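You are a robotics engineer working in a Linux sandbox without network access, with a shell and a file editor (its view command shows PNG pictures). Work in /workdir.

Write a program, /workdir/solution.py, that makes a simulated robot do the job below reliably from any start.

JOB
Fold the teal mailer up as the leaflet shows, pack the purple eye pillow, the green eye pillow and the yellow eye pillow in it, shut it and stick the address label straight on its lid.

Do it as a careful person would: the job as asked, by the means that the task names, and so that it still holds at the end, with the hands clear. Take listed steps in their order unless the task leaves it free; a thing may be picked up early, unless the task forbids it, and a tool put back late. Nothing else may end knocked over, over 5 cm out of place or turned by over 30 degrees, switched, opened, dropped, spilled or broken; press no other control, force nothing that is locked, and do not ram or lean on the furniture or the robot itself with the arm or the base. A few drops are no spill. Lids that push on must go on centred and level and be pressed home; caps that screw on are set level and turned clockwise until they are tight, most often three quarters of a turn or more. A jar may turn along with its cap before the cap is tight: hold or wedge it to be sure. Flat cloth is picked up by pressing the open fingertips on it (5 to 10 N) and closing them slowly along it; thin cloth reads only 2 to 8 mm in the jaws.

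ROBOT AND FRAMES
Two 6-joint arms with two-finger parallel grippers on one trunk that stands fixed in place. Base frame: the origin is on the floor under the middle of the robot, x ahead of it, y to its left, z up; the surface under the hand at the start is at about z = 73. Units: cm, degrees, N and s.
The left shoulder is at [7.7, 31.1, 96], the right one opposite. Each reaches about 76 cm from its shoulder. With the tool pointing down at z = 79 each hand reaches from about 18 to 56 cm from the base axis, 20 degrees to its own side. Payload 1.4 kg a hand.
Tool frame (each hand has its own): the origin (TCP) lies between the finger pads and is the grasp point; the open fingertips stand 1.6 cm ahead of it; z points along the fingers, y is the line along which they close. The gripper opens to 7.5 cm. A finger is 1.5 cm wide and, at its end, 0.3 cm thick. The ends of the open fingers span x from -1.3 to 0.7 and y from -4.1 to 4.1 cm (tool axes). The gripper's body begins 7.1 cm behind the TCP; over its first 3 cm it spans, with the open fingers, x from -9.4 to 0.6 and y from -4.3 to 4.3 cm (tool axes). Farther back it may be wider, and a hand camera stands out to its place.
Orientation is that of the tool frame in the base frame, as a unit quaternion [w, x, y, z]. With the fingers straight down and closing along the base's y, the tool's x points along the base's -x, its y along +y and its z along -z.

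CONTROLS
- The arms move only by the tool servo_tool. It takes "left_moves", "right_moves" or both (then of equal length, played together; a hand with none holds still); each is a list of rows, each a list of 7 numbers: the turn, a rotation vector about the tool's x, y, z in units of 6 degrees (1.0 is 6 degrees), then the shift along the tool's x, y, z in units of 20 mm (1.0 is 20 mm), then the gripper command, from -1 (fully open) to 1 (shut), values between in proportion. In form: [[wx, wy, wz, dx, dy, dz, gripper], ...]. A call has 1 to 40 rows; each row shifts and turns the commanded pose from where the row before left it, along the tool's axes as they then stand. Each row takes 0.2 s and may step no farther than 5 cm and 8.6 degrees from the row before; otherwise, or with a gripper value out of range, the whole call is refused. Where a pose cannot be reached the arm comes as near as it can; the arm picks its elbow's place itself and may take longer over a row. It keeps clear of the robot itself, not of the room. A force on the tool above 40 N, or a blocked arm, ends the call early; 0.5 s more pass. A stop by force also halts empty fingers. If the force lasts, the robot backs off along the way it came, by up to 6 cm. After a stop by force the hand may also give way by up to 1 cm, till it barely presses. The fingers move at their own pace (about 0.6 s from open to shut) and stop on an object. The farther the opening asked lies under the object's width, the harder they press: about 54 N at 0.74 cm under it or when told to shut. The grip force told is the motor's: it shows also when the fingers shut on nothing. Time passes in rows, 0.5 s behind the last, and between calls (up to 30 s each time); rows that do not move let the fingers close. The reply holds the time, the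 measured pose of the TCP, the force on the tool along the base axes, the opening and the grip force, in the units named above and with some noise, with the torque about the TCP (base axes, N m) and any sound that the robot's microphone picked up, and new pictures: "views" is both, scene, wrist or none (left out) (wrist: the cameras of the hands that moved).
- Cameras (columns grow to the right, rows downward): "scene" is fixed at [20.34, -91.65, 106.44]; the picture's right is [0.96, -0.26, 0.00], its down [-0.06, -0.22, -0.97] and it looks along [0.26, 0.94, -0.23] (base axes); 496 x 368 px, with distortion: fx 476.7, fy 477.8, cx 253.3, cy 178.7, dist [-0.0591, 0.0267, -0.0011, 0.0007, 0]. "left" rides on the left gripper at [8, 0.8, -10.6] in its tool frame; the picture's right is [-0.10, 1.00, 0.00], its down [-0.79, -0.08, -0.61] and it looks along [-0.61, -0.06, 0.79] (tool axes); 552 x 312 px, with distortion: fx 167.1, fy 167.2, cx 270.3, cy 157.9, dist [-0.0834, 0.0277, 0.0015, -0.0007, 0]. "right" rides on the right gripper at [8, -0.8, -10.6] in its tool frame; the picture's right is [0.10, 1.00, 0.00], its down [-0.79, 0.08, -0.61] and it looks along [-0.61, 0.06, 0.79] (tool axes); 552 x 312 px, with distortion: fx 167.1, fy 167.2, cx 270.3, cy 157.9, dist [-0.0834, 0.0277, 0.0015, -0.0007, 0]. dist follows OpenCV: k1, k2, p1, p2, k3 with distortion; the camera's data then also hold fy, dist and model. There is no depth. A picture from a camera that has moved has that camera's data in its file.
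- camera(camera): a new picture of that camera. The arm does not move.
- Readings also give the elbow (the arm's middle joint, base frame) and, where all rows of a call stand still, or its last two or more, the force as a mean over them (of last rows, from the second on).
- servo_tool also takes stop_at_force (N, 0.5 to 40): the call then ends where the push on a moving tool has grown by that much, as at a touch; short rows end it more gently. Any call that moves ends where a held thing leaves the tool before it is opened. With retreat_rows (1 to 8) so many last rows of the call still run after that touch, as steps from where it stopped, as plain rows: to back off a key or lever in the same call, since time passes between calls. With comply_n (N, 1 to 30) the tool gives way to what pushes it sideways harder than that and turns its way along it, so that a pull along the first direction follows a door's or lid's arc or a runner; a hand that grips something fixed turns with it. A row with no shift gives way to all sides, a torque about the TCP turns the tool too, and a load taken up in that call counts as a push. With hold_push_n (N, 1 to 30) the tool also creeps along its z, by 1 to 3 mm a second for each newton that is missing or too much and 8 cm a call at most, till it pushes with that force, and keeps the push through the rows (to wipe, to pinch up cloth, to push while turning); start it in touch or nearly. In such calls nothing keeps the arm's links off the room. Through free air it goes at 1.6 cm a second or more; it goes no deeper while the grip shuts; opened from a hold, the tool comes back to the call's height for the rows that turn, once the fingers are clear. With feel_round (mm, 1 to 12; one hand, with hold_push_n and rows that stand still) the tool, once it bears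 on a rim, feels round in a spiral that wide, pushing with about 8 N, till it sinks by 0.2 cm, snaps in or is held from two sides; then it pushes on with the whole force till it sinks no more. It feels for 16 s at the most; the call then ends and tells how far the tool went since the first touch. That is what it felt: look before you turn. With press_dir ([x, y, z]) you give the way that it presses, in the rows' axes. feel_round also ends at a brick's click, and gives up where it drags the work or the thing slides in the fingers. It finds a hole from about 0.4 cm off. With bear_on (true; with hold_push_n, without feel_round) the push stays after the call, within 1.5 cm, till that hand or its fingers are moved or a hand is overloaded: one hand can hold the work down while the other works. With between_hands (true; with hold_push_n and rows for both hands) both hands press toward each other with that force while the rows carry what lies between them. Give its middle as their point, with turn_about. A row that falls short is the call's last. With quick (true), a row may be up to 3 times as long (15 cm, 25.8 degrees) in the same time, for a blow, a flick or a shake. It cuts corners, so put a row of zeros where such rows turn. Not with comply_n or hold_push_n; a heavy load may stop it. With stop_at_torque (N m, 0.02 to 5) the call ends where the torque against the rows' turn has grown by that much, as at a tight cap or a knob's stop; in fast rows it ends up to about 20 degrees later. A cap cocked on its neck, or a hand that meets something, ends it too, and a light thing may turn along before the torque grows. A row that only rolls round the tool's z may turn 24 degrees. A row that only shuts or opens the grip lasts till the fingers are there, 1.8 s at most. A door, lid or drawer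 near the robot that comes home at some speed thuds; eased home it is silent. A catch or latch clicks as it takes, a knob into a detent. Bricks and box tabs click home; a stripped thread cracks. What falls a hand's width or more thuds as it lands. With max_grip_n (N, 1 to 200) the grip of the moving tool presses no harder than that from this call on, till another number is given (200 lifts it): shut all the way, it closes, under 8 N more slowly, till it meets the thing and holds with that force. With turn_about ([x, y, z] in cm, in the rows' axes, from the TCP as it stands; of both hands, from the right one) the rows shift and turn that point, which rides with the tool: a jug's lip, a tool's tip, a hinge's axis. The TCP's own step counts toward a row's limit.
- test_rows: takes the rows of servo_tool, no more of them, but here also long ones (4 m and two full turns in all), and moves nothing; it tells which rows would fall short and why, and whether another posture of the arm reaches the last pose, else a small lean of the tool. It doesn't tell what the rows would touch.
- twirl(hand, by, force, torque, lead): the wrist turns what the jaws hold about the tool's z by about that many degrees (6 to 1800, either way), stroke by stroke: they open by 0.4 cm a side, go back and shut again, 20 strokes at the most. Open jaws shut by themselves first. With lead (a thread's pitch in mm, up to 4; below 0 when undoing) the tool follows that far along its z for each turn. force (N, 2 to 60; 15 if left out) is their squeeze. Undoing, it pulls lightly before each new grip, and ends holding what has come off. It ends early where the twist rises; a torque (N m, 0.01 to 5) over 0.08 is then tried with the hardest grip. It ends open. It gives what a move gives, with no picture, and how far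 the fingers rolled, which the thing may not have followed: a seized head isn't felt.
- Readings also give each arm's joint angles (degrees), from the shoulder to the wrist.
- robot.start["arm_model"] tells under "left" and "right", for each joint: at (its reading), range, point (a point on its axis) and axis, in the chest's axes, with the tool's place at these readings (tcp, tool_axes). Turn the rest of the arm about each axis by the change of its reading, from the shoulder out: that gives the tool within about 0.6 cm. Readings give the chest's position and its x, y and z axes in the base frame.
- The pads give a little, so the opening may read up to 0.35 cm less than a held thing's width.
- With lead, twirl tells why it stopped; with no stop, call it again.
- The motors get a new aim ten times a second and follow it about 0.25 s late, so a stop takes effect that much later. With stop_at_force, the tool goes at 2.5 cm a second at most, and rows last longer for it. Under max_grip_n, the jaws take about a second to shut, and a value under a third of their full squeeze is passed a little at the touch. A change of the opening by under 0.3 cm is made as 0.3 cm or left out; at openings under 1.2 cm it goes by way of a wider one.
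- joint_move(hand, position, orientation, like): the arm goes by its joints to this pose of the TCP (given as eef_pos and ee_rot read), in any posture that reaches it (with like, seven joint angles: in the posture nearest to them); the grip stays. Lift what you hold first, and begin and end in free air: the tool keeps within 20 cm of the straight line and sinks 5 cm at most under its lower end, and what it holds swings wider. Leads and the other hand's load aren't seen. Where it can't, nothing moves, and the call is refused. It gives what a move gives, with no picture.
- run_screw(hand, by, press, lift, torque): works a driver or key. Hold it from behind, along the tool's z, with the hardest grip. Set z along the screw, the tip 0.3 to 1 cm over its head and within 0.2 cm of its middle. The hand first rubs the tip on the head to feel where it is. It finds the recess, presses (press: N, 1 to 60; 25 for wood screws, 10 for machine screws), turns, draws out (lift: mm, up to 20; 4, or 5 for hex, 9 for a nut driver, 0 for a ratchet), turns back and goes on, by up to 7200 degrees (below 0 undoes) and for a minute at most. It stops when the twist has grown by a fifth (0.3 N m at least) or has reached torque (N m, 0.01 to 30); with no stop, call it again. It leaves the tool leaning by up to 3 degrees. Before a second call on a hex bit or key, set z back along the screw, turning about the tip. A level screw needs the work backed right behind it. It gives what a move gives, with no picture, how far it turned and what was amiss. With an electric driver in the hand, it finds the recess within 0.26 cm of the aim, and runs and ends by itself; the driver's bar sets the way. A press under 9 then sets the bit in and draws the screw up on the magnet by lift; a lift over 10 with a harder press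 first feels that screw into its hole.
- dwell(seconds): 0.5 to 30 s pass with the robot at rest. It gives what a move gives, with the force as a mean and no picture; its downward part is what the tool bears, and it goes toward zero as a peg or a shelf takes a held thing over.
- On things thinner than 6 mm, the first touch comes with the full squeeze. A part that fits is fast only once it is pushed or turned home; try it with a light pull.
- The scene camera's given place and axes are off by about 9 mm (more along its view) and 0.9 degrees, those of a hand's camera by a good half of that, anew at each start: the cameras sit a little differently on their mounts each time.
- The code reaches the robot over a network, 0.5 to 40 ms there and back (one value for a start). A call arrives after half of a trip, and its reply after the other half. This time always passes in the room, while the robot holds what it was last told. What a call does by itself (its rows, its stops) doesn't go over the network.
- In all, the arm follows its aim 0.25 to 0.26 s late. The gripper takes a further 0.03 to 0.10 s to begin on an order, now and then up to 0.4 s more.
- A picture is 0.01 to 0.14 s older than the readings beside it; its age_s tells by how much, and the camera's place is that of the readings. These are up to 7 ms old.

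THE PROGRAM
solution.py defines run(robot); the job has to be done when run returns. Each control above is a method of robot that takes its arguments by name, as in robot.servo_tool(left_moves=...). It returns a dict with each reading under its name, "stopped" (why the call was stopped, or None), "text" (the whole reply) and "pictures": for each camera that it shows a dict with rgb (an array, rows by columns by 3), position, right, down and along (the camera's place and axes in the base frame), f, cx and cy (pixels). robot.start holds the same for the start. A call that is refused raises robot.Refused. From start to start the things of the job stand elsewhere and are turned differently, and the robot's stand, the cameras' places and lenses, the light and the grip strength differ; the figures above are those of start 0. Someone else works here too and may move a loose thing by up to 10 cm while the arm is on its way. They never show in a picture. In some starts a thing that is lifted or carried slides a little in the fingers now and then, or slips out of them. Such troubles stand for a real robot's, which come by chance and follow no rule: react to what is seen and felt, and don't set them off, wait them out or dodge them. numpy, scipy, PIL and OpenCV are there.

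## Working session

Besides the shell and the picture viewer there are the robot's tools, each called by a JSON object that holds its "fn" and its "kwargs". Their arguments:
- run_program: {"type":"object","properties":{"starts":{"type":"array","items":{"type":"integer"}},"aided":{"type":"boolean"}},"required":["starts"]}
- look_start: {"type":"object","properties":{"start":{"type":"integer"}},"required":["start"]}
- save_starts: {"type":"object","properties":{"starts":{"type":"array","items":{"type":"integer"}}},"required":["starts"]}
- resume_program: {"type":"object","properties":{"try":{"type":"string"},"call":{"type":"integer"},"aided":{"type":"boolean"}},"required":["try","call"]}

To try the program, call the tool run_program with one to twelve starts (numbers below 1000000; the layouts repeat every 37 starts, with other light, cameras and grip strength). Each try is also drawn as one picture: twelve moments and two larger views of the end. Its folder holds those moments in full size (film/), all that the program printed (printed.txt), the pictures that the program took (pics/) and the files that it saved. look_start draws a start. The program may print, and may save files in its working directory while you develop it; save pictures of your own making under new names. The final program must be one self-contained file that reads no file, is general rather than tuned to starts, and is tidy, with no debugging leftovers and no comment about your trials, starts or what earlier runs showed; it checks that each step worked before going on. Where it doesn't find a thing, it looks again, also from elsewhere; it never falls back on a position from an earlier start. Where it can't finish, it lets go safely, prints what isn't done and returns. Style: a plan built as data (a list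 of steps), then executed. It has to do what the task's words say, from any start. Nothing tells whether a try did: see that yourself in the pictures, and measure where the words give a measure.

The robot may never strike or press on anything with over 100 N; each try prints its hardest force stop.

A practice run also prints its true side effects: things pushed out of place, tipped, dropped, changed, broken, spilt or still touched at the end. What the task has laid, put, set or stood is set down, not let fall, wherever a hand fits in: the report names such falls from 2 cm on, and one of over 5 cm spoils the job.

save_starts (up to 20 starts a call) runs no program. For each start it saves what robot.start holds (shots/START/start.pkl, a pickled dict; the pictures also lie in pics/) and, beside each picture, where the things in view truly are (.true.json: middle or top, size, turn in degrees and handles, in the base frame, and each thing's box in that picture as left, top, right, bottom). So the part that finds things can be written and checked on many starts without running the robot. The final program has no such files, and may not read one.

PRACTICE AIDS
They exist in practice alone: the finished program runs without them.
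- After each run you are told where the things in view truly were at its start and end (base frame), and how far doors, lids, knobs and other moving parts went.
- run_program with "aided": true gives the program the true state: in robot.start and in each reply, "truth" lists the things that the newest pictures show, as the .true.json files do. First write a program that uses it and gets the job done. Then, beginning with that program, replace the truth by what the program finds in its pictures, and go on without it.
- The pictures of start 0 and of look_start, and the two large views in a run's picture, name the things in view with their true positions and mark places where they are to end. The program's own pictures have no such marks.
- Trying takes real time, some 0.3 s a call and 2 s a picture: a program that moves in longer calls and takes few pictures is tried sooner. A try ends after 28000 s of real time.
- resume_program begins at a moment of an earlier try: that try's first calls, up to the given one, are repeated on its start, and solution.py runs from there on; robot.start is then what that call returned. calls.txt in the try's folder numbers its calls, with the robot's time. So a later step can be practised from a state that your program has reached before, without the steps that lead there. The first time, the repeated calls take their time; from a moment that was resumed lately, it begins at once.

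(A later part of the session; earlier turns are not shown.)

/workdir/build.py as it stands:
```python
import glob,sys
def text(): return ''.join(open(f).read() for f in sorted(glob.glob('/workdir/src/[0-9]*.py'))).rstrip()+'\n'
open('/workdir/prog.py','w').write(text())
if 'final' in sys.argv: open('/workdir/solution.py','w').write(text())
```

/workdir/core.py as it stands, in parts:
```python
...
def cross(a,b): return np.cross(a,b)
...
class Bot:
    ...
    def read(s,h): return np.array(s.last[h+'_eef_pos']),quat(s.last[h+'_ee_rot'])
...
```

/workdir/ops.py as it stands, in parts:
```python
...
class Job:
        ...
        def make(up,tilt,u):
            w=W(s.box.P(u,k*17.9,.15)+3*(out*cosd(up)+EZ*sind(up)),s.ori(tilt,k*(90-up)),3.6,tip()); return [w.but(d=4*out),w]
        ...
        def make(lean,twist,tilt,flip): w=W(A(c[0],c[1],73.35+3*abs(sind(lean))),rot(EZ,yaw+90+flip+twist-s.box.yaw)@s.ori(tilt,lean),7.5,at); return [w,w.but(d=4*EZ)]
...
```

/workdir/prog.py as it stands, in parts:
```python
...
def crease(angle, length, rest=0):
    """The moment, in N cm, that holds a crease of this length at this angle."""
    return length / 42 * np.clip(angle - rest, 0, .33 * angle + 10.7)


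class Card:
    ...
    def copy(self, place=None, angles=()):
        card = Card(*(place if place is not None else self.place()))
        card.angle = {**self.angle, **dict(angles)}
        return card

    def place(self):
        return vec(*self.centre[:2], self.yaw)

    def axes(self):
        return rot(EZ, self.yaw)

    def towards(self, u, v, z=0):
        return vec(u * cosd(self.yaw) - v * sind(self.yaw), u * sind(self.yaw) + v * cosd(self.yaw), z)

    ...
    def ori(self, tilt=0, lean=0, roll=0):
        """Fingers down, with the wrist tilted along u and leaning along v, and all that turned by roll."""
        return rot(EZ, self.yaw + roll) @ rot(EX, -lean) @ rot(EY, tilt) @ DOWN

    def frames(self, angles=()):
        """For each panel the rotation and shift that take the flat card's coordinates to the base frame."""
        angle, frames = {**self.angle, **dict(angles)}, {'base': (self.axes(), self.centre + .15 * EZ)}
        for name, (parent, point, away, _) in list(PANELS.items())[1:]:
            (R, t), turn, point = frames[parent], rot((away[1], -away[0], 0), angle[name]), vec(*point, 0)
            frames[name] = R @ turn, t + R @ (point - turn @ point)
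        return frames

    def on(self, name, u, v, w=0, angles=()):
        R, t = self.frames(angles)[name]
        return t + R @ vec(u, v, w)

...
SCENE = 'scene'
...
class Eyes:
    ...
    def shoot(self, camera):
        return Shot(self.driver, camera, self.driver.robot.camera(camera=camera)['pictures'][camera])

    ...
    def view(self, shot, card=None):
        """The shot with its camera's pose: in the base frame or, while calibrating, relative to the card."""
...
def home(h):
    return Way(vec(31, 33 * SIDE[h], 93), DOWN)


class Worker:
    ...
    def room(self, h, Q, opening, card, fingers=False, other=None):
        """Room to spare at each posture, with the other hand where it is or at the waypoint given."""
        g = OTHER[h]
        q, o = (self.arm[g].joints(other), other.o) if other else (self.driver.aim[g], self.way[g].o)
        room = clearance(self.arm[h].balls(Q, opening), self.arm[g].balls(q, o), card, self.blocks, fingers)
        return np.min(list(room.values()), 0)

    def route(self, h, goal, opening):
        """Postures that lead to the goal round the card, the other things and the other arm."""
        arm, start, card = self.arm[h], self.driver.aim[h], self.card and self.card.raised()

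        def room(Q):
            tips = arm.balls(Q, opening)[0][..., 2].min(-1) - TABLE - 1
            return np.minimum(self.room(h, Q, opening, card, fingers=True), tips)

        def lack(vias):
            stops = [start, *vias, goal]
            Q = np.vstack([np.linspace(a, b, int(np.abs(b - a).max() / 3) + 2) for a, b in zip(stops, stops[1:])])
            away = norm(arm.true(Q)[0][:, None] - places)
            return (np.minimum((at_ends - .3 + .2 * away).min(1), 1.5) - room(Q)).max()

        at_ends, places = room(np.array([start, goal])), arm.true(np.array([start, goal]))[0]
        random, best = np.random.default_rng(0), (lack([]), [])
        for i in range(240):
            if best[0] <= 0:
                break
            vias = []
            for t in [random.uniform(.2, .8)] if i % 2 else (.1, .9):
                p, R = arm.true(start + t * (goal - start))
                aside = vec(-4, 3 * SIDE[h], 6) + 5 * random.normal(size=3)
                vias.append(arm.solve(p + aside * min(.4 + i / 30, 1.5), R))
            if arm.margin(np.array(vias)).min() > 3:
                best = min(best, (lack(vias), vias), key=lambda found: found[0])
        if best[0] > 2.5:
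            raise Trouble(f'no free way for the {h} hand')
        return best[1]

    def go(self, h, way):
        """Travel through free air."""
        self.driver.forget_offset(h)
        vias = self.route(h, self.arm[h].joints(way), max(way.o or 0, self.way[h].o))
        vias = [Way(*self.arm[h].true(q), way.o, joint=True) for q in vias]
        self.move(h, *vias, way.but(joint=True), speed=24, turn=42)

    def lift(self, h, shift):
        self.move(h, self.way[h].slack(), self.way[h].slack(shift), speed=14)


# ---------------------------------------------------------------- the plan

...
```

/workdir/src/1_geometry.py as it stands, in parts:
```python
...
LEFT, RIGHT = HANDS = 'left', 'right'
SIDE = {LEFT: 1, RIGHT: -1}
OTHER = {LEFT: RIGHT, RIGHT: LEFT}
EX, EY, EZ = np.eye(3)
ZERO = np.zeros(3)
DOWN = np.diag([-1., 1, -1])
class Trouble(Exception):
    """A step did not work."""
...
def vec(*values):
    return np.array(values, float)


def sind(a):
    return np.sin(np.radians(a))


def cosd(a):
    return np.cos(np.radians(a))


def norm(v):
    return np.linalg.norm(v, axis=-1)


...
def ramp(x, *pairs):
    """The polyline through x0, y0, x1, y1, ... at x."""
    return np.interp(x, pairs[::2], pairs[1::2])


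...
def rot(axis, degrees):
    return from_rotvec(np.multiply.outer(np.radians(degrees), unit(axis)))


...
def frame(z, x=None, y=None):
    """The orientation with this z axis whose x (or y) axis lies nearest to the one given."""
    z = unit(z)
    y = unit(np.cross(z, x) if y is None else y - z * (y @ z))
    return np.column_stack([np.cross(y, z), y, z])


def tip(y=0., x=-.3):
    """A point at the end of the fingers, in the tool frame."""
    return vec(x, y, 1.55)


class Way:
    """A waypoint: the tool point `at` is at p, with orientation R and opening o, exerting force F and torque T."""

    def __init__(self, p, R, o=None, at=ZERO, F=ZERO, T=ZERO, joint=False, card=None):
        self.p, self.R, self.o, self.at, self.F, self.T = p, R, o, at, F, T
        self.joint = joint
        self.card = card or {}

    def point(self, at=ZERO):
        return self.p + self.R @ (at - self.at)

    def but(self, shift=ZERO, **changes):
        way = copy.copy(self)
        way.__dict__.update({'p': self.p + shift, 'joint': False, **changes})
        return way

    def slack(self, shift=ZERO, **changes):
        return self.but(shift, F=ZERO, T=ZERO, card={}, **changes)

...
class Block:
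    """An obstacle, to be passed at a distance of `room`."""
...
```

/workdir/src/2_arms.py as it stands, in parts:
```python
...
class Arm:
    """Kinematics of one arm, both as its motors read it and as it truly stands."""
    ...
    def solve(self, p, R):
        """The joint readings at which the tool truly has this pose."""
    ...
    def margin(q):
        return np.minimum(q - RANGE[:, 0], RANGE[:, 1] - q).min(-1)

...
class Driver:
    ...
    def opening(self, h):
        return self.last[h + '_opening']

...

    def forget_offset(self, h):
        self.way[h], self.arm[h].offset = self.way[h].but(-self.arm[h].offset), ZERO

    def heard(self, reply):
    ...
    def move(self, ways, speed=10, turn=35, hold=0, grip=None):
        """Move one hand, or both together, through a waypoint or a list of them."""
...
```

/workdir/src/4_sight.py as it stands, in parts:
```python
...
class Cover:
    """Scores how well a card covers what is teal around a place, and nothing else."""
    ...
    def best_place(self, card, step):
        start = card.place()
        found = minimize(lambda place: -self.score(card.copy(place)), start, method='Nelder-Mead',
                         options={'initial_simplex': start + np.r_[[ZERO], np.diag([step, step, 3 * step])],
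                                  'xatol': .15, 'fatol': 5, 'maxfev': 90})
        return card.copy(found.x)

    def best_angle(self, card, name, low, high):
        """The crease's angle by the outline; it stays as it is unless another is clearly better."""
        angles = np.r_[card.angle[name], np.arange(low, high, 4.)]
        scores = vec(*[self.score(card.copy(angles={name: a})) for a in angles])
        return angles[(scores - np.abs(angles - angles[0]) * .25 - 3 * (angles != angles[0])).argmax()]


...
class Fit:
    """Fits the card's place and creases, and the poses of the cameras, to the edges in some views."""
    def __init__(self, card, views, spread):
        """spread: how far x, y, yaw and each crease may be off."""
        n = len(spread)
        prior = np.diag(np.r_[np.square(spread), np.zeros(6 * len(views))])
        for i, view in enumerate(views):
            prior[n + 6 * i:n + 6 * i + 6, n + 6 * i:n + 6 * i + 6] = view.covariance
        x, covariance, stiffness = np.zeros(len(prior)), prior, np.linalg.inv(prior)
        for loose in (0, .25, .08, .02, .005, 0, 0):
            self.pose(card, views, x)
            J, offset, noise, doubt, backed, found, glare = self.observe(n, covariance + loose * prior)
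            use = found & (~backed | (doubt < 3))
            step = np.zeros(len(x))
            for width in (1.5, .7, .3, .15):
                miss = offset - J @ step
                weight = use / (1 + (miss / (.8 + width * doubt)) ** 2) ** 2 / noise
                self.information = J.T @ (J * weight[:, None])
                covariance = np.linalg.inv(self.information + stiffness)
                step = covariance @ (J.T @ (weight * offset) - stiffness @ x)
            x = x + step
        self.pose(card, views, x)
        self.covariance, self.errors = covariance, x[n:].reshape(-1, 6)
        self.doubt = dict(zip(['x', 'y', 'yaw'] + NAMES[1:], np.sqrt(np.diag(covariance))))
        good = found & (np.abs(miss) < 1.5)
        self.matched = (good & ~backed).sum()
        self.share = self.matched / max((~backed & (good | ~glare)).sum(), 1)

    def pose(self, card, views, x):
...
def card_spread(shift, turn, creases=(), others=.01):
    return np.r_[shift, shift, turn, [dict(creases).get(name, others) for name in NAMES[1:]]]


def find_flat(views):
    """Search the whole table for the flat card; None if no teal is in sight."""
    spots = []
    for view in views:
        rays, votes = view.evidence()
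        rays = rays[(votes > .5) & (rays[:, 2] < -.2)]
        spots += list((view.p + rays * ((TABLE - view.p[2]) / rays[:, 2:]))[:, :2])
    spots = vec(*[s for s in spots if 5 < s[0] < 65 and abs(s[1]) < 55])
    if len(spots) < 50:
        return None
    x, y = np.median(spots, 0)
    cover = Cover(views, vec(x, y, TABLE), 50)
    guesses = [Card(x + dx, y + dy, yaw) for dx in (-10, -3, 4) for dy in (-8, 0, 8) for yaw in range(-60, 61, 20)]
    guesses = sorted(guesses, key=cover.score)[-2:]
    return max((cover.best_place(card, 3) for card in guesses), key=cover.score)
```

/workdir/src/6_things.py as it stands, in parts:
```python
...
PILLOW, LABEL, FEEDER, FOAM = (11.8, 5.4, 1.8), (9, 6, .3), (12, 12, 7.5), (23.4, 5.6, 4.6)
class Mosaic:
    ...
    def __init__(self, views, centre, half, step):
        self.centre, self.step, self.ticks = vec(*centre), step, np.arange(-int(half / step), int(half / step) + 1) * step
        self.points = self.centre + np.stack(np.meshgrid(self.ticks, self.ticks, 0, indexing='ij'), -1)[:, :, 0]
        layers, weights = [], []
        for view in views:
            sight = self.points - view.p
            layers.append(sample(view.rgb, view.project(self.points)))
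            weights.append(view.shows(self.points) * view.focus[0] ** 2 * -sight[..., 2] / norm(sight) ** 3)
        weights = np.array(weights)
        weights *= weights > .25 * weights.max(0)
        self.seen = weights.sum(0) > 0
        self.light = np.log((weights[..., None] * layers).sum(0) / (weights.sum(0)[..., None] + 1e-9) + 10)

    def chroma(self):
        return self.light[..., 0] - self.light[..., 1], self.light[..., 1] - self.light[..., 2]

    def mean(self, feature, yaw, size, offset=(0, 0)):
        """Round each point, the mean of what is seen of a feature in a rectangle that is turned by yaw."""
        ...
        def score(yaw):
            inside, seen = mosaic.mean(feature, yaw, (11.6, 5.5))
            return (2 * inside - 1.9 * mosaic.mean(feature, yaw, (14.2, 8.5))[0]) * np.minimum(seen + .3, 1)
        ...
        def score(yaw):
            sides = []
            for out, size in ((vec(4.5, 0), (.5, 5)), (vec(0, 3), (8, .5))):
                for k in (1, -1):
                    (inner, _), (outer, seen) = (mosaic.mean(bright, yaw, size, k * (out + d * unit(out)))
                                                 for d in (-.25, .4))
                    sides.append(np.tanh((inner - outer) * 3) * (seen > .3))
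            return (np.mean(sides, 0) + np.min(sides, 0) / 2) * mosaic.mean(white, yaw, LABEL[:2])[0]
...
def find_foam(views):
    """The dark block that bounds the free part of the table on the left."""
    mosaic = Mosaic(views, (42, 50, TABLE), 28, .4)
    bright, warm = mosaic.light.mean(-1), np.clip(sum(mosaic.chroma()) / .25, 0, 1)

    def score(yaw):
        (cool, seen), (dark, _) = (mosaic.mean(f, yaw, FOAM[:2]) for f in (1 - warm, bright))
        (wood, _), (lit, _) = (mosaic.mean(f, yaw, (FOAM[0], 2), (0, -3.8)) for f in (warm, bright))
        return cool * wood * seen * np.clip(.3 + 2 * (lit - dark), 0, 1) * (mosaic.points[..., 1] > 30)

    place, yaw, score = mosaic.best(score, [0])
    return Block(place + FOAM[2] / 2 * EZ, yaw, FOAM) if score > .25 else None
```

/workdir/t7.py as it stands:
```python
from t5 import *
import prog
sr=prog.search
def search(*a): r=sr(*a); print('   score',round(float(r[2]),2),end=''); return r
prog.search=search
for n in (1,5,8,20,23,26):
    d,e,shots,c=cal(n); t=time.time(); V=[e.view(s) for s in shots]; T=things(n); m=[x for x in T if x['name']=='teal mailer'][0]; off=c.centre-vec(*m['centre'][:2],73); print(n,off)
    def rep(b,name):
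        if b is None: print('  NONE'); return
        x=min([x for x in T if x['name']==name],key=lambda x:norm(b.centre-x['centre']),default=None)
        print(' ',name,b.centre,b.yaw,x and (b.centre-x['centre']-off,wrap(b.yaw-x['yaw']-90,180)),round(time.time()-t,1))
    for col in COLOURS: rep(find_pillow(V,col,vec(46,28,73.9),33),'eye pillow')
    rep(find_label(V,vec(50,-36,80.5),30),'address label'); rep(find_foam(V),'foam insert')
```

```bash
cd /workdir; python3 - <<'E'
s=open('src/6_things.py').read()
s=s.replace("    bright, warm = mosaic.light.mean(-1), np.clip(sum(mosaic.chroma()) / .25, 0, 1)\n","    bright, warm = mosaic.light.mean(-1), sum(mosaic.chroma())\n    warm = np.clip(1 + (warm - np.median(warm[mosaic.seen])) / .2, 0, 1)\n")
s=s.replace("""        self.centre, self.step, self.ticks = vec(*centre), step, np.arange(-int(half / step), int(half / step) + 1) * step
        self.points = self.centre + np.stack(np.meshgrid(self.ticks, self.ticks, 0, indexing='ij'), -1)[:, :, 0]
""","""        self.step, ticks = step, np.arange(-int(half / step), int(half / step) + 1) * step
        self.points = centre + np.stack(np.meshgrid(ticks, ticks, 0, indexing='ij'), -1)[:, :, 0]
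""")
open('src/6_things.py','w').write(s)
s=open('src/1_geometry.py').read()
s=s.replace("F=ZERO, T=ZERO, joint=False, card=None):","F=ZERO, T=ZERO, joint=False):").replace("""        self.p, self.R, self.o, self.at, self.F, self.T = p, R, o, at, F, T
        self.joint = joint
        self.card = card or {}
""","""        self.p, self.R, self.o, self.at, self.F, self.T, self.joint = p, R, o, at, F, T, joint
""").replace("return self.but(shift, F=ZERO, T=ZERO, card={}, **changes)","return self.but(shift, **{'F': ZERO, 'T': ZERO, **changes})")
open('src/1_geometry.py','w').write(s)
s=open('src/4_sight.py').read()
s=s.replace('''        self.share = self.matched / max((~backed & (good | ~glare)).sum(), 1)
''','''        self.missed = (~backed & ~good & ~glare).sum()
        self.share = self.matched / max(self.matched + self.missed, 1)
''')
s=s.replace('''def find_flat(views):''','''def track(card, views, unsure, shift, turn):
    """The best fit of a card that may have moved; `unsure` tells how far the creases may be off."""
    cover, spread = Cover(views, card.at(4, 0, 4), 42), card_spread(shift, turn, unsure, .7)

    def rebent(guess):
        for name, doubt in unsure.items():
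            if doubt > 7:
                low, high = np.clip(guess.angle[name] + vec(-8, 5) * doubt, -10, 178)
                guess = guess.copy(angles={name: cover.best_angle(guess, name, low, high)})
        return guess

    def quality(fit):
        return fit.matched - .7 * fit.missed + cover.score(fit.card) / 15

    best = max((Fit(guess, views, spread) for guess in (card, rebent(card))), key=quality)
    if best.share < .8:
        starts = [card.copy(card.place() + (x, y, 0)) for x in (0, -6, 6) for y in (0, -6, 6)]
        moved = cover.best_place(max(starts, key=cover.score), 2)
        wide = card_spread(1, 4, {name: doubt + 3 for name, doubt in unsure.items()}, 2)
        other = max((Fit(guess, views, wide) for guess in (card, moved, rebent(moved))), key=quality)
        best = other if quality(other) > quality(best) + 10 else best
    return best


def find_flat(views):''')
open('src/4_sight.py','w').write(s)
s=open('src/7_moves.py').read()
s=s.replace('''    def route(self, h, goal, opening):''','''    def rooms(self, h, ways, card=None, other=None):
        """Room to spare at each waypoint, counting that of the joints too."""
        Q = self.arm[h].solve(np.array([w.point() for w in ways]), np.array([w.R for w in ways]))
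        return np.minimum(self.room(h, Q, ways[0].o or 0, card, other=other), (Arm.margin(Q) - 4) / 3)

    def choose(self, h, make, *choices, card=None, other=None):
        """The first choice for which the waypoints that `make` gives have room, or else the roomiest."""
        options = sorted(itertools.product(*map(enumerate, choices)), key=lambda o: sum(rank for rank, _ in o))
        options = [[value for _, value in option] for option in options]
        rooms = self.rooms(h, [way for option in options for way in make(*option)], card, other)
        return options[np.minimum(rooms.reshape(len(options), -1).min(1), .2).argmax()]

    def route(self, h, goal, opening):''')
s+='''    def home(self, *hands):
        for h in hands:
            self.go(h, home(h))

    def accept(self, h):
        """Let a hand that has taken hold of something stay where it has got to."""
        way = self.way[h]
        self.move(h, way.but((self.driver.point(h, way.at) - way.p) * (1, 1, 0)))

    def require(self, condition, trouble):
        if not condition:
            raise Trouble(trouble)

    def gap(self, h, expected):
        """The opening of a hand."""
        return self.driver.opening(h)

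    def require_grip(self, h, what, thickness, tolerance):
        self.require(abs(self.gap(h, thickness) - thickness) < tolerance, f'the {h} hand missed the {what}')

    def expect(self, angles, doubt=10):
        self.card = self.card.copy(angles=angles)
        self.unsure.update(dict.fromkeys(angles, doubt))

    def views(self, *cameras):
        return [self.eyes.view(self.eyes.shoot(camera)) for camera in cameras]

    def look(self, *hands, aim=None):
        """Fit the card to new pictures; tells whether it was seen. The hand `aim` learns how far off it stands."""
        views = self.views(*hands, SCENE)
        fit = track(self.card, views, self.unsure, .6, 2.5)
        if fit.matched < 30 or fit.share < .5:
            return False
        self.card = fit.card
        self.unsure = {name: max(min(fit.doubt[name], 6), 3) for name in self.unsure}
        if aim:
            error, eye = fit.errors[hands.index(aim)], views[hands.index(aim)].p
            offset = error[:3] + np.cross(np.radians(error[3:]), self.driver.point(aim, tip()) - eye)
            self.driver.set_offset(aim, np.clip(offset, -.5, .5))
        return True

    def approach(self, h, make):
        """Go to the waypoint that `make` gives and look at the card; follow it if it has been moved."""
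        for _ in range(3):
            before = make()
            self.go(h, before)
            if not self.look(h, aim=h):
                self.inspect(h)
                self.go(h, make())
                return
            if norm(make().p - before.p) < 1.5:
                return

    def inspect(self, *hands):
        """Look at the card from one place after another until it is seen."""
        for u, v, z, tilt, lean in ((-9, 19, 15, -20, 20), (-12, 10, 20, -25, 5), (0, 27, 20, 0, 35)):
            for h in hands:
                self.go(h, Way(self.card.at(u, SIDE[h] * v, z), self.card.ori(tilt, SIDE[h] * lean)))
            if self.look(*hands):
                return
        raise Trouble('the mailer is not in sight')


'''
s=s.replace("self.move(h, self.way[h].slack(), self.way[h].slack(shift), speed=14)\n\n\n","self.move(h, self.way[h].slack(), self.way[h].slack(shift), speed=14)\n\n").replace("self.driver.forget_offset(h)","self.driver.set_offset(h, ZERO)")
open('src/7_moves.py','w').write(s)
s=open('src/2_arms.py').read()
s=s.replace('''    def forget_offset(self, h):
        self.way[h], self.arm[h].offset = self.way[h].but(-self.arm[h].offset), ZERO
''','''    def set_offset(self, h, offset):
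        self.way[h], self.arm[h].offset = self.way[h].but(offset - self.arm[h].offset), offset
''')
open('src/2_arms.py','w').write(s)
E
cat > src/7_poses.py <<'E'
# ---------------------------------------------------------------- how the hands stand to the card

def flat_pinch(card, u, v, length, R, opening):
    """One finger on a crease at (u, v), the other beyond the edge of the panel; the tool point is the former."""
    out = card.towards(0, np.sign(v))
    R = rot(np.cross(out, EZ), -2.3) @ R
    at = tip(-np.sign(R[:, 1] @ out) * (opening / 2 + .15), -.3 - .7 * np.clip(8 * R[2, 0], -1, 1))
    return Way(card.at(u, v, .25) - out * max(opening - length - .45, .15), R, opening, at)


def inner_handle(card, up, tilt, u):
    """Open fingers round the raised inner wall on the right, and the way there."""
    way = Way(card.at(u, -17.9 - 3 * cosd(up), .15 + 3 * sind(up)), card.ori(tilt, up - 90), 3.6, tip())
    return [way.but(card.towards(0, -4)), way]


def pin(card, u, v, *tilts):
    return Way(card.at(u, v, .3), card.ori(*tilts), 0, tip())


def under_lid(card, a, rest=0, o=None, du=None):
    """The left hand's lower finger bears the lid while the back wall stands at a degrees."""
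    along, behind = card.towards(cosd(a), 0, sind(a)), lambda a: card.towards(sind(a), 0, -cosd(a))
    r, o = ramp(a, 8, 12, 25, 9, 100, 9, 135, 9.8), (.7 if a < 60 else 2.5) if o is None else o
    du = ramp(a, 10, -.2, 40, -.25, 70, -.3, 90, -.3, 115, -.12, 145, -.1) if du is None else du
    wrist = card.towards(du, 1, ramp(a, 10, .4, 25, .3, 60, .25, 90, .3, 115, .35, 145, .42))
    p = card.at(6.65, ramp(a, 8, 10.5, 25, 8.6, 70, 8.6, 100, 8.9), .15) + r * along + .3 * behind(a)
    R = frame(-wrist, y=behind(a - ramp(a, 90, 0, 115, 15)))
    return Way(p, R, o, tip(o / 2 + .15), -behind(a) * crease(a, 21, rest) / r)


def under_wing(card, v):
    return under_lid(card, 3, o=3).slack(p=card.at(19, v, .4))


def round_lid(card, a):
    """Open fingers on either side of the lid, and the way there."""
    way = under_lid(card, a, du=0).slack(o=6, at=tip(1.1))
    return [way.but(card.towards(0, 8, 2.4)), way]


def behind_wall(card, a, rest=0, push=0, out=0):
    """Shut fingers behind the lid and, farther over, behind the back wall itself."""
    r, behind = ramp(a, 80, 10, 90, 9.5, 102, 8, 115, 5.3), card.towards(sind(a), 0, -cosd(a))
    p = card.at(6.65 + r * cosd(a), ramp(a, 80, 9, 102, 8) + out, .15 + r * sind(a)) + .45 * behind
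    R = card.ori(ramp(a, 80, 62, 115, 40, 140, 20), ramp(a, 60, 12, 75, 5, 115, -15, 140, -10), ramp(a, 80, 75, 140, 62))
    return Way(p, R, 0, tip(), -behind * (push + crease(a, 21, rest) / r))


def ear_handle(card, a, o=0, out=0):
    """The left front ear between the fingers, with the front wall at a degrees."""
    R, swing = card.axes() @ rot(EY, a), ramp(a, 0, 0, 20, 12, 45, 25, 70, 33)
    up, along = -R[:, 0], R @ vec(0, cosd(30), sind(30))
    fingers = frame(-along * cosd(swing) - up * sind(swing), y=R @ vec(0, sind(30), -cosd(30)))
    force = R[:, 2] * crease(a, 21) / 3.4 * (o == 0)
    return Way(card.at(-6.65, 10.5 + out, .15) + 3.6 * up + 2.2 * along, fingers, o, tip(), force)


def wall_clamp(card, o, push=14, u=-6.1):
    """The right hand's rear finger stands on the base, behind the front wall."""
    return Way(card.at(u, -7.5, .3), card.ori(-20, 2 * (o < 1), 90), o, tip(-o / 2), -push * EZ)


def behind_ear(card, h, wall, a):
    """Shut fingers that push an ear which stands at a degrees."""
    k, name = SIDE[h], f'{h} {wall} ear'
    R, t = card.frames({name: a})[name]
    if wall == 'back':
        u, tilts = 9.95, (ramp(a, -20, 8, 10, 0, 60, -25, 100, -35, 150, -42), k * ramp(a, 0, 50, 100, 32, 165, 22),
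                          k * ramp(a, 20, 0, 60, 15))
    else:
        u, tilts = -9.95, (ramp(a, 100, 0, 150, 10), k * ramp(a, 100, 20, 150, 30), k * 30)
    p = t + R @ vec(u, k * 14.8, ramp(a, -26, -1.7, 0, -1.15, 60, -.7))
    return Way(p, card.ori(*tilts), 0, tip(), R[:, 2] * crease(a, 6) / 4.3)


def ear_tips(card, a, o=0, push=0):
    """The tips of both left ears between the fingers, with the back wall at a degrees."""
    p = card.on('left back ear', 7.85, 15.6, 0, {'back': a, 'left back ear': 90})
    return Way(p, card.ori(ramp(a, 70, -52, 91, -40)), o, tip(), -push * EZ)


def before_wing(card, a):
    return Way(card.on('left wing', 20, 13.7, .6, {'left wing': a}), card.ori(-40, 25), 0, tip(x=-1))


def under_side(card, h, v):
    return Way(card.at(0, SIDE[h] * v, .8), card.ori(-33, 50 if h == LEFT else -36), 0, tip())


def rolling(card, h, outer, bend, r, lean, o=None):
    """One finger on the inner wall, r from its crease. With no opening given, the other bears the outer wall."""
    def way(a):
        return vec(cosd(a), sind(a))

    k, top, inner = SIDE[h], ramp(bend, 0, 0, 40, 9, 100, 16, 150, 25, 180, 70), outer + bend
    lever, normal = 6.53 * way(outer) + .68 * way(outer + top) + r * way(inner), way(inner + 90)
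    p, force = vec(10.8, .15) + lever - .33 * normal, normal * crease(outer, 13) / max(lever @ way(inner), 8)
    if outer > 80:
        force = ramp(inner, 140, -1.5, 180, -2, 255, -1), min(normal[1] * (crease(bend - top, 13) / r + .7), -.5)
    if o is None:
        o = max((.15 - (lever - .33 * normal) @ way(outer - 90)) / (way(-lean) @ way(outer - 90)) - .15, .9)
    R = card.ori(ramp(inner, 205, -33, 255, -42), k * lean)
    return Way(card.at(1.5, k * p[0], p[1]), R, o, tip(-k * (o / 2 + .15)), card.towards(0, k * force[0], force[1]))


def rolls(card, h):
    """The waypoints that roll a side wall up and over, as far as 55 degrees past level."""
    return [rolling(card, h, *stage) for stage in (
        (10, 12, 4.8, 48, 0), (14, 14, 4.8, 50, 0), (25, 19, 4.8, 50, 0), (40, 24, 4.8, 50, 0), (54, 31, 4.8, 50, 4),
        (70, 45, 4.8, 50, 7.5), (84, 62, 4.8, 50), (91, 85, 4.8, 36), (91, 115, 4.8, 20), (91, 145, 4.6, 8))]


def side_grip(card, h, u, z, tilt, o):
    return Way(card.at(u, SIDE[h] * 10.46, z), card.ori(tilt), o, tip())


def palm_on_side(card, h, o):
    return Way(card.at(-4.3, SIDE[h] * 10.46, 7.2), card.ori(-47), o, vec(.5, 0, -7.1))


def face_grip(card, h, name, u, v, swing, o, angles, forward=0, up=1):
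    """Fingers from the side on both faces of the lid or one of its flaps."""
    R, t = card.frames(angles)[name]
    fingers = R @ frame((-sind(swing), -SIDE[h] * cosd(swing), 0), x=-EX * up)
    return Way(t + R @ vec(u, SIDE[h] * v, forward), fingers, o, tip())


def tuck_grip(card, a, o=0, v=6.8):
    way = face_grip(card, LEFT, 'tuck', 29.3, v, 15, o, {'tuck': a}, up=-1)
    return way.but(T=card.towards(0, -1) * crease(a, 19) / 100 * (o == 0))


def wing_grip(card, h, a, o=0, v=11.8):
    way = face_grip(card, h, f'{h} wing', 20.3, v, 32, o, {f'{h} wing': a})
    return way.but(T=-SIDE[h] * EZ * crease(a, 12) / 100 * (o == 0))


def beside_lid(card, h, a, gap, v):
    """One finger behind the lid, which stands at a degrees, and the other so far in front of it."""
    u, swing = (20.6, 15) if h == LEFT else (21.6, 17)
    return face_grip(card, h, 'lid', u, v, swing, gap + .8, {'lid': a}, gap / 2 - .4)


def behind_wing(card, h, a, rest):
    r = ramp(a, 40, 2.7, 90, 3.7, 120, 4)
    way = beside_lid(card, h, 0, r * sind(a) + .15, 9.7 + r * cosd(a) + .15 * sind(a))
    return way.but(F=card.towards(0, -SIDE[h]) * crease(a + 4, 12, rest) / r * sind(a))


def lid_grip(card, h, a, share=1.):
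    """The lid and its folded wing between the fingers, with its hinge pressed down."""
    way, force = beside_lid(card, h, a, 1.1, 6.6), -5 * EZ
    torque = np.cross(card.at(6.65, SIDE[h] * 7, 6.65) - way.p, force) + card.towards(0, -1) * crease(a, 19)
    return way.but(o=0, F=force * share, T=torque * share / 100)


def backstop(card):
    return Way(card.at(7.3, 1, 5.6), card.ori(35, -15, 75), 0, tip())


def straddle(card, lid, tuck, r, tilt, o=None):
    """One finger on the tuck flap, r from its crease, and the other on the lid."""
    def way(a):
        return card.towards(-sind(a), 0, cosd(a))

    corner, across = card.at(6.65, 0, 6.66) + 12.94 * way(lid), card.towards(cosd(tilt), 0, -sind(tilt))
    p, normal = corner + r * way(lid + tuck) - .15 * way(lid + tuck + 90), -way(lid + 90)
    if o is None:
        o = np.clip(((corner - p) @ normal + .15) / (across @ normal), 0, 7.5)
    R = frame(card.towards(-sind(tilt), 0, -cosd(tilt)), x=card.towards(0, -1))
    bend = crease(tuck, 19, 49) / r
    pull = (crease(lid, 21, 30) - bend * (r + 12.94 * cosd(tuck))) / (12.94 * sind(tuck))
    force = bend * way(lid + tuck + 90) + pull * way(lid + tuck)
    return Way(p, R @ rot(EY, -10), o, tip(-np.sign(R[:, 1] @ across) * o / 2), force)


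def level_pinch(p, heading, dip, o):
    """Fingers one above the other."""
    return Way(p, frame(vec(cosd(heading) * cosd(dip), sind(heading) * cosd(dip), -sind(dip)), y=-EZ), o, tip())


def label_grip(label, swing, o=0):
    """The end of the label that hangs over its feeder, between the fingers."""
    return level_pinch(label.centre + label.R @ vec(-3.2, np.clip(-swing / 40, -1.7, 1.7), 0), label.yaw + swing, 30, o)


def on_lid(card, u, z=0):
    """A point of the line along which the label is to lie."""
    return card.on('lid', 19.7 - u, -2, -.15 - z)


def laying(card, swing, a, z=0):
    """The held end of the label, which leans by a degrees and whose far end is on the lid."""
    p = on_lid(card, 4.5 - 7.7 * cosd(a), 7.7 * sind(a) + z) + card.towards(0, np.clip(-swing / 40, -1.7, 1.7))
    return level_pinch(p, card.yaw + swing, np.clip(a - 3, 22, 30), 0)


def pillow_grip(pillow, turn, tilt, along, lean, twist=0):
    p = pillow.centre + rot(EZ, pillow.yaw + turn) @ vec(along, 0, -.55 + 3 * abs(sind(lean)) + .5 * abs(sind(tilt)))
    return Way(p, rot(EZ, pillow.yaw + turn + twist) @ rot(EX, -lean) @ rot(EY, tilt) @ DOWN, 7.5, tip())


def stacked(card, level):
    return Block(card.at(1, 0, .3 + PILLOW[2] * (level + .5)), card.yaw + 90, PILLOW, 0)


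# The waypoints that decide where the card should lie for each part of the work.

def flat_work(card):
    return {LEFT: [flat_pinch(card, 19.6, 9.7, 5.34, card.ori(-35), 6.6), under_wing(card, 16.7),
                   *(under_lid(card, a) for a in (8, 25, 55, 90, 120, 146)), round_lid(card, 70)[0],
                   behind_wall(card, 59, out=8), *(behind_wall(card, a) for a in (70, 110, 156))],
            RIGHT: [*inner_handle(card, 45, -15, -4.5), pin(card, -3.5, -9.2, -12, -50),
                    pin(card, -5.2, -14.8, 5, -35)]}


def front_work(card):
    card = card.copy(angles={'front': 86, 'back': 75})
    return {LEFT: [flat_pinch(card, -9.5, 10.5, 6.02, card.ori(), 7.3), ear_handle(card, 0, 2.2, 5),
                   ear_handle(card, 70), round_lid(card, 80)[0], ear_tips(card, 69), ear_tips(card, 91),
                   *(behind_ear(card, LEFT, wall, a) for wall in ('front', 'back') for a in (-26, 60, 160))],
            RIGHT: [pin(card, .5, -6, -22, -25), wall_clamp(card, 7.5), wall_clamp(card, 0)]}


def side_work(card, h):
    card = card.copy(angles={'front': 86, 'back': 90})
    return {h: [under_side(card, h, 25.7), *rolls(card, h), palm_on_side(card, h, 0),
                *(behind_ear(card, h, wall, a) for wall in ('front', 'back') for a in (-26, 60, 160))],
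            OTHER[h]: [ear_tips(card, 91) if h == RIGHT else side_grip(card, RIGHT, 1.5, 1, -38, 0)]}


def lid_work(card):
    card = card.copy(angles={'back': 90})
    ways = {h: [wing_grip(card, h, 3, 3.5, 17.5), wing_grip(card, h, 78), beside_lid(card, h, 0, 1.7, 16.5),
                lid_grip(card, h, 0)] for h in HANDS}
    ways[LEFT] += [tuck_grip(card, 0, 3, 12), tuck_grip(card, 50), tuck_grip(card, 104), lid_grip(card, LEFT, 58)]
    ways[RIGHT] += [side_grip(card, RIGHT, -1, 3, -42, 0)]
    return ways


def shut_work(card):
    card = card.copy(angles={'back': 90, 'lid': 90})
    return {LEFT: [backstop(card), beside_lid(card, LEFT, 29, 3.4, 15), lid_grip(card, LEFT, 29)],
            RIGHT: [straddle(card, 30, 49, 3.9, -20), straddle(card, 56, 114, 3.6, -30), laying(card, 0, 33, 3),
                    laying(card, 0, 6).but(card.towards(-5, 0))]}


E
git mv 2>/dev/null; mv src/7_poses.py src/7a_poses.py; mv src/7_moves.py src/7b_moves.py; python3 build.py; python3 t7.py | grep -v score
```

```text
1 [-0.23 -0.04  0.  ]
  foam insert [40.4 57.2 75.3] 0 (array([-1.07, -1.26,  0.  ]), -1.0) 7.2
5 [0.13 0.26 0.  ]
  foam insert [35.2 52.4 75.3] 0 None 7.3
8 [0.36 0.67 0.  ]
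  foam insert [35.6 56.  75.3] 0 None 6.6
20 [-0.98  0.11  0.  ]
  foam insert [30.8 52.  75.3] 0 None 6.8
23 [ 0.49 -0.69  0.  ]
  foam insert [47.2 36.  75.3] 0 (array([ 0.01, -1.81,  0.  ]), -1.0) 7.0
26 [ 0.4  -0.03  0.  ]
  foam insert [42.  36.4 75.3] 0 (array([-0.1 , -2.07,  0.  ]), -1.0) 7.1
```

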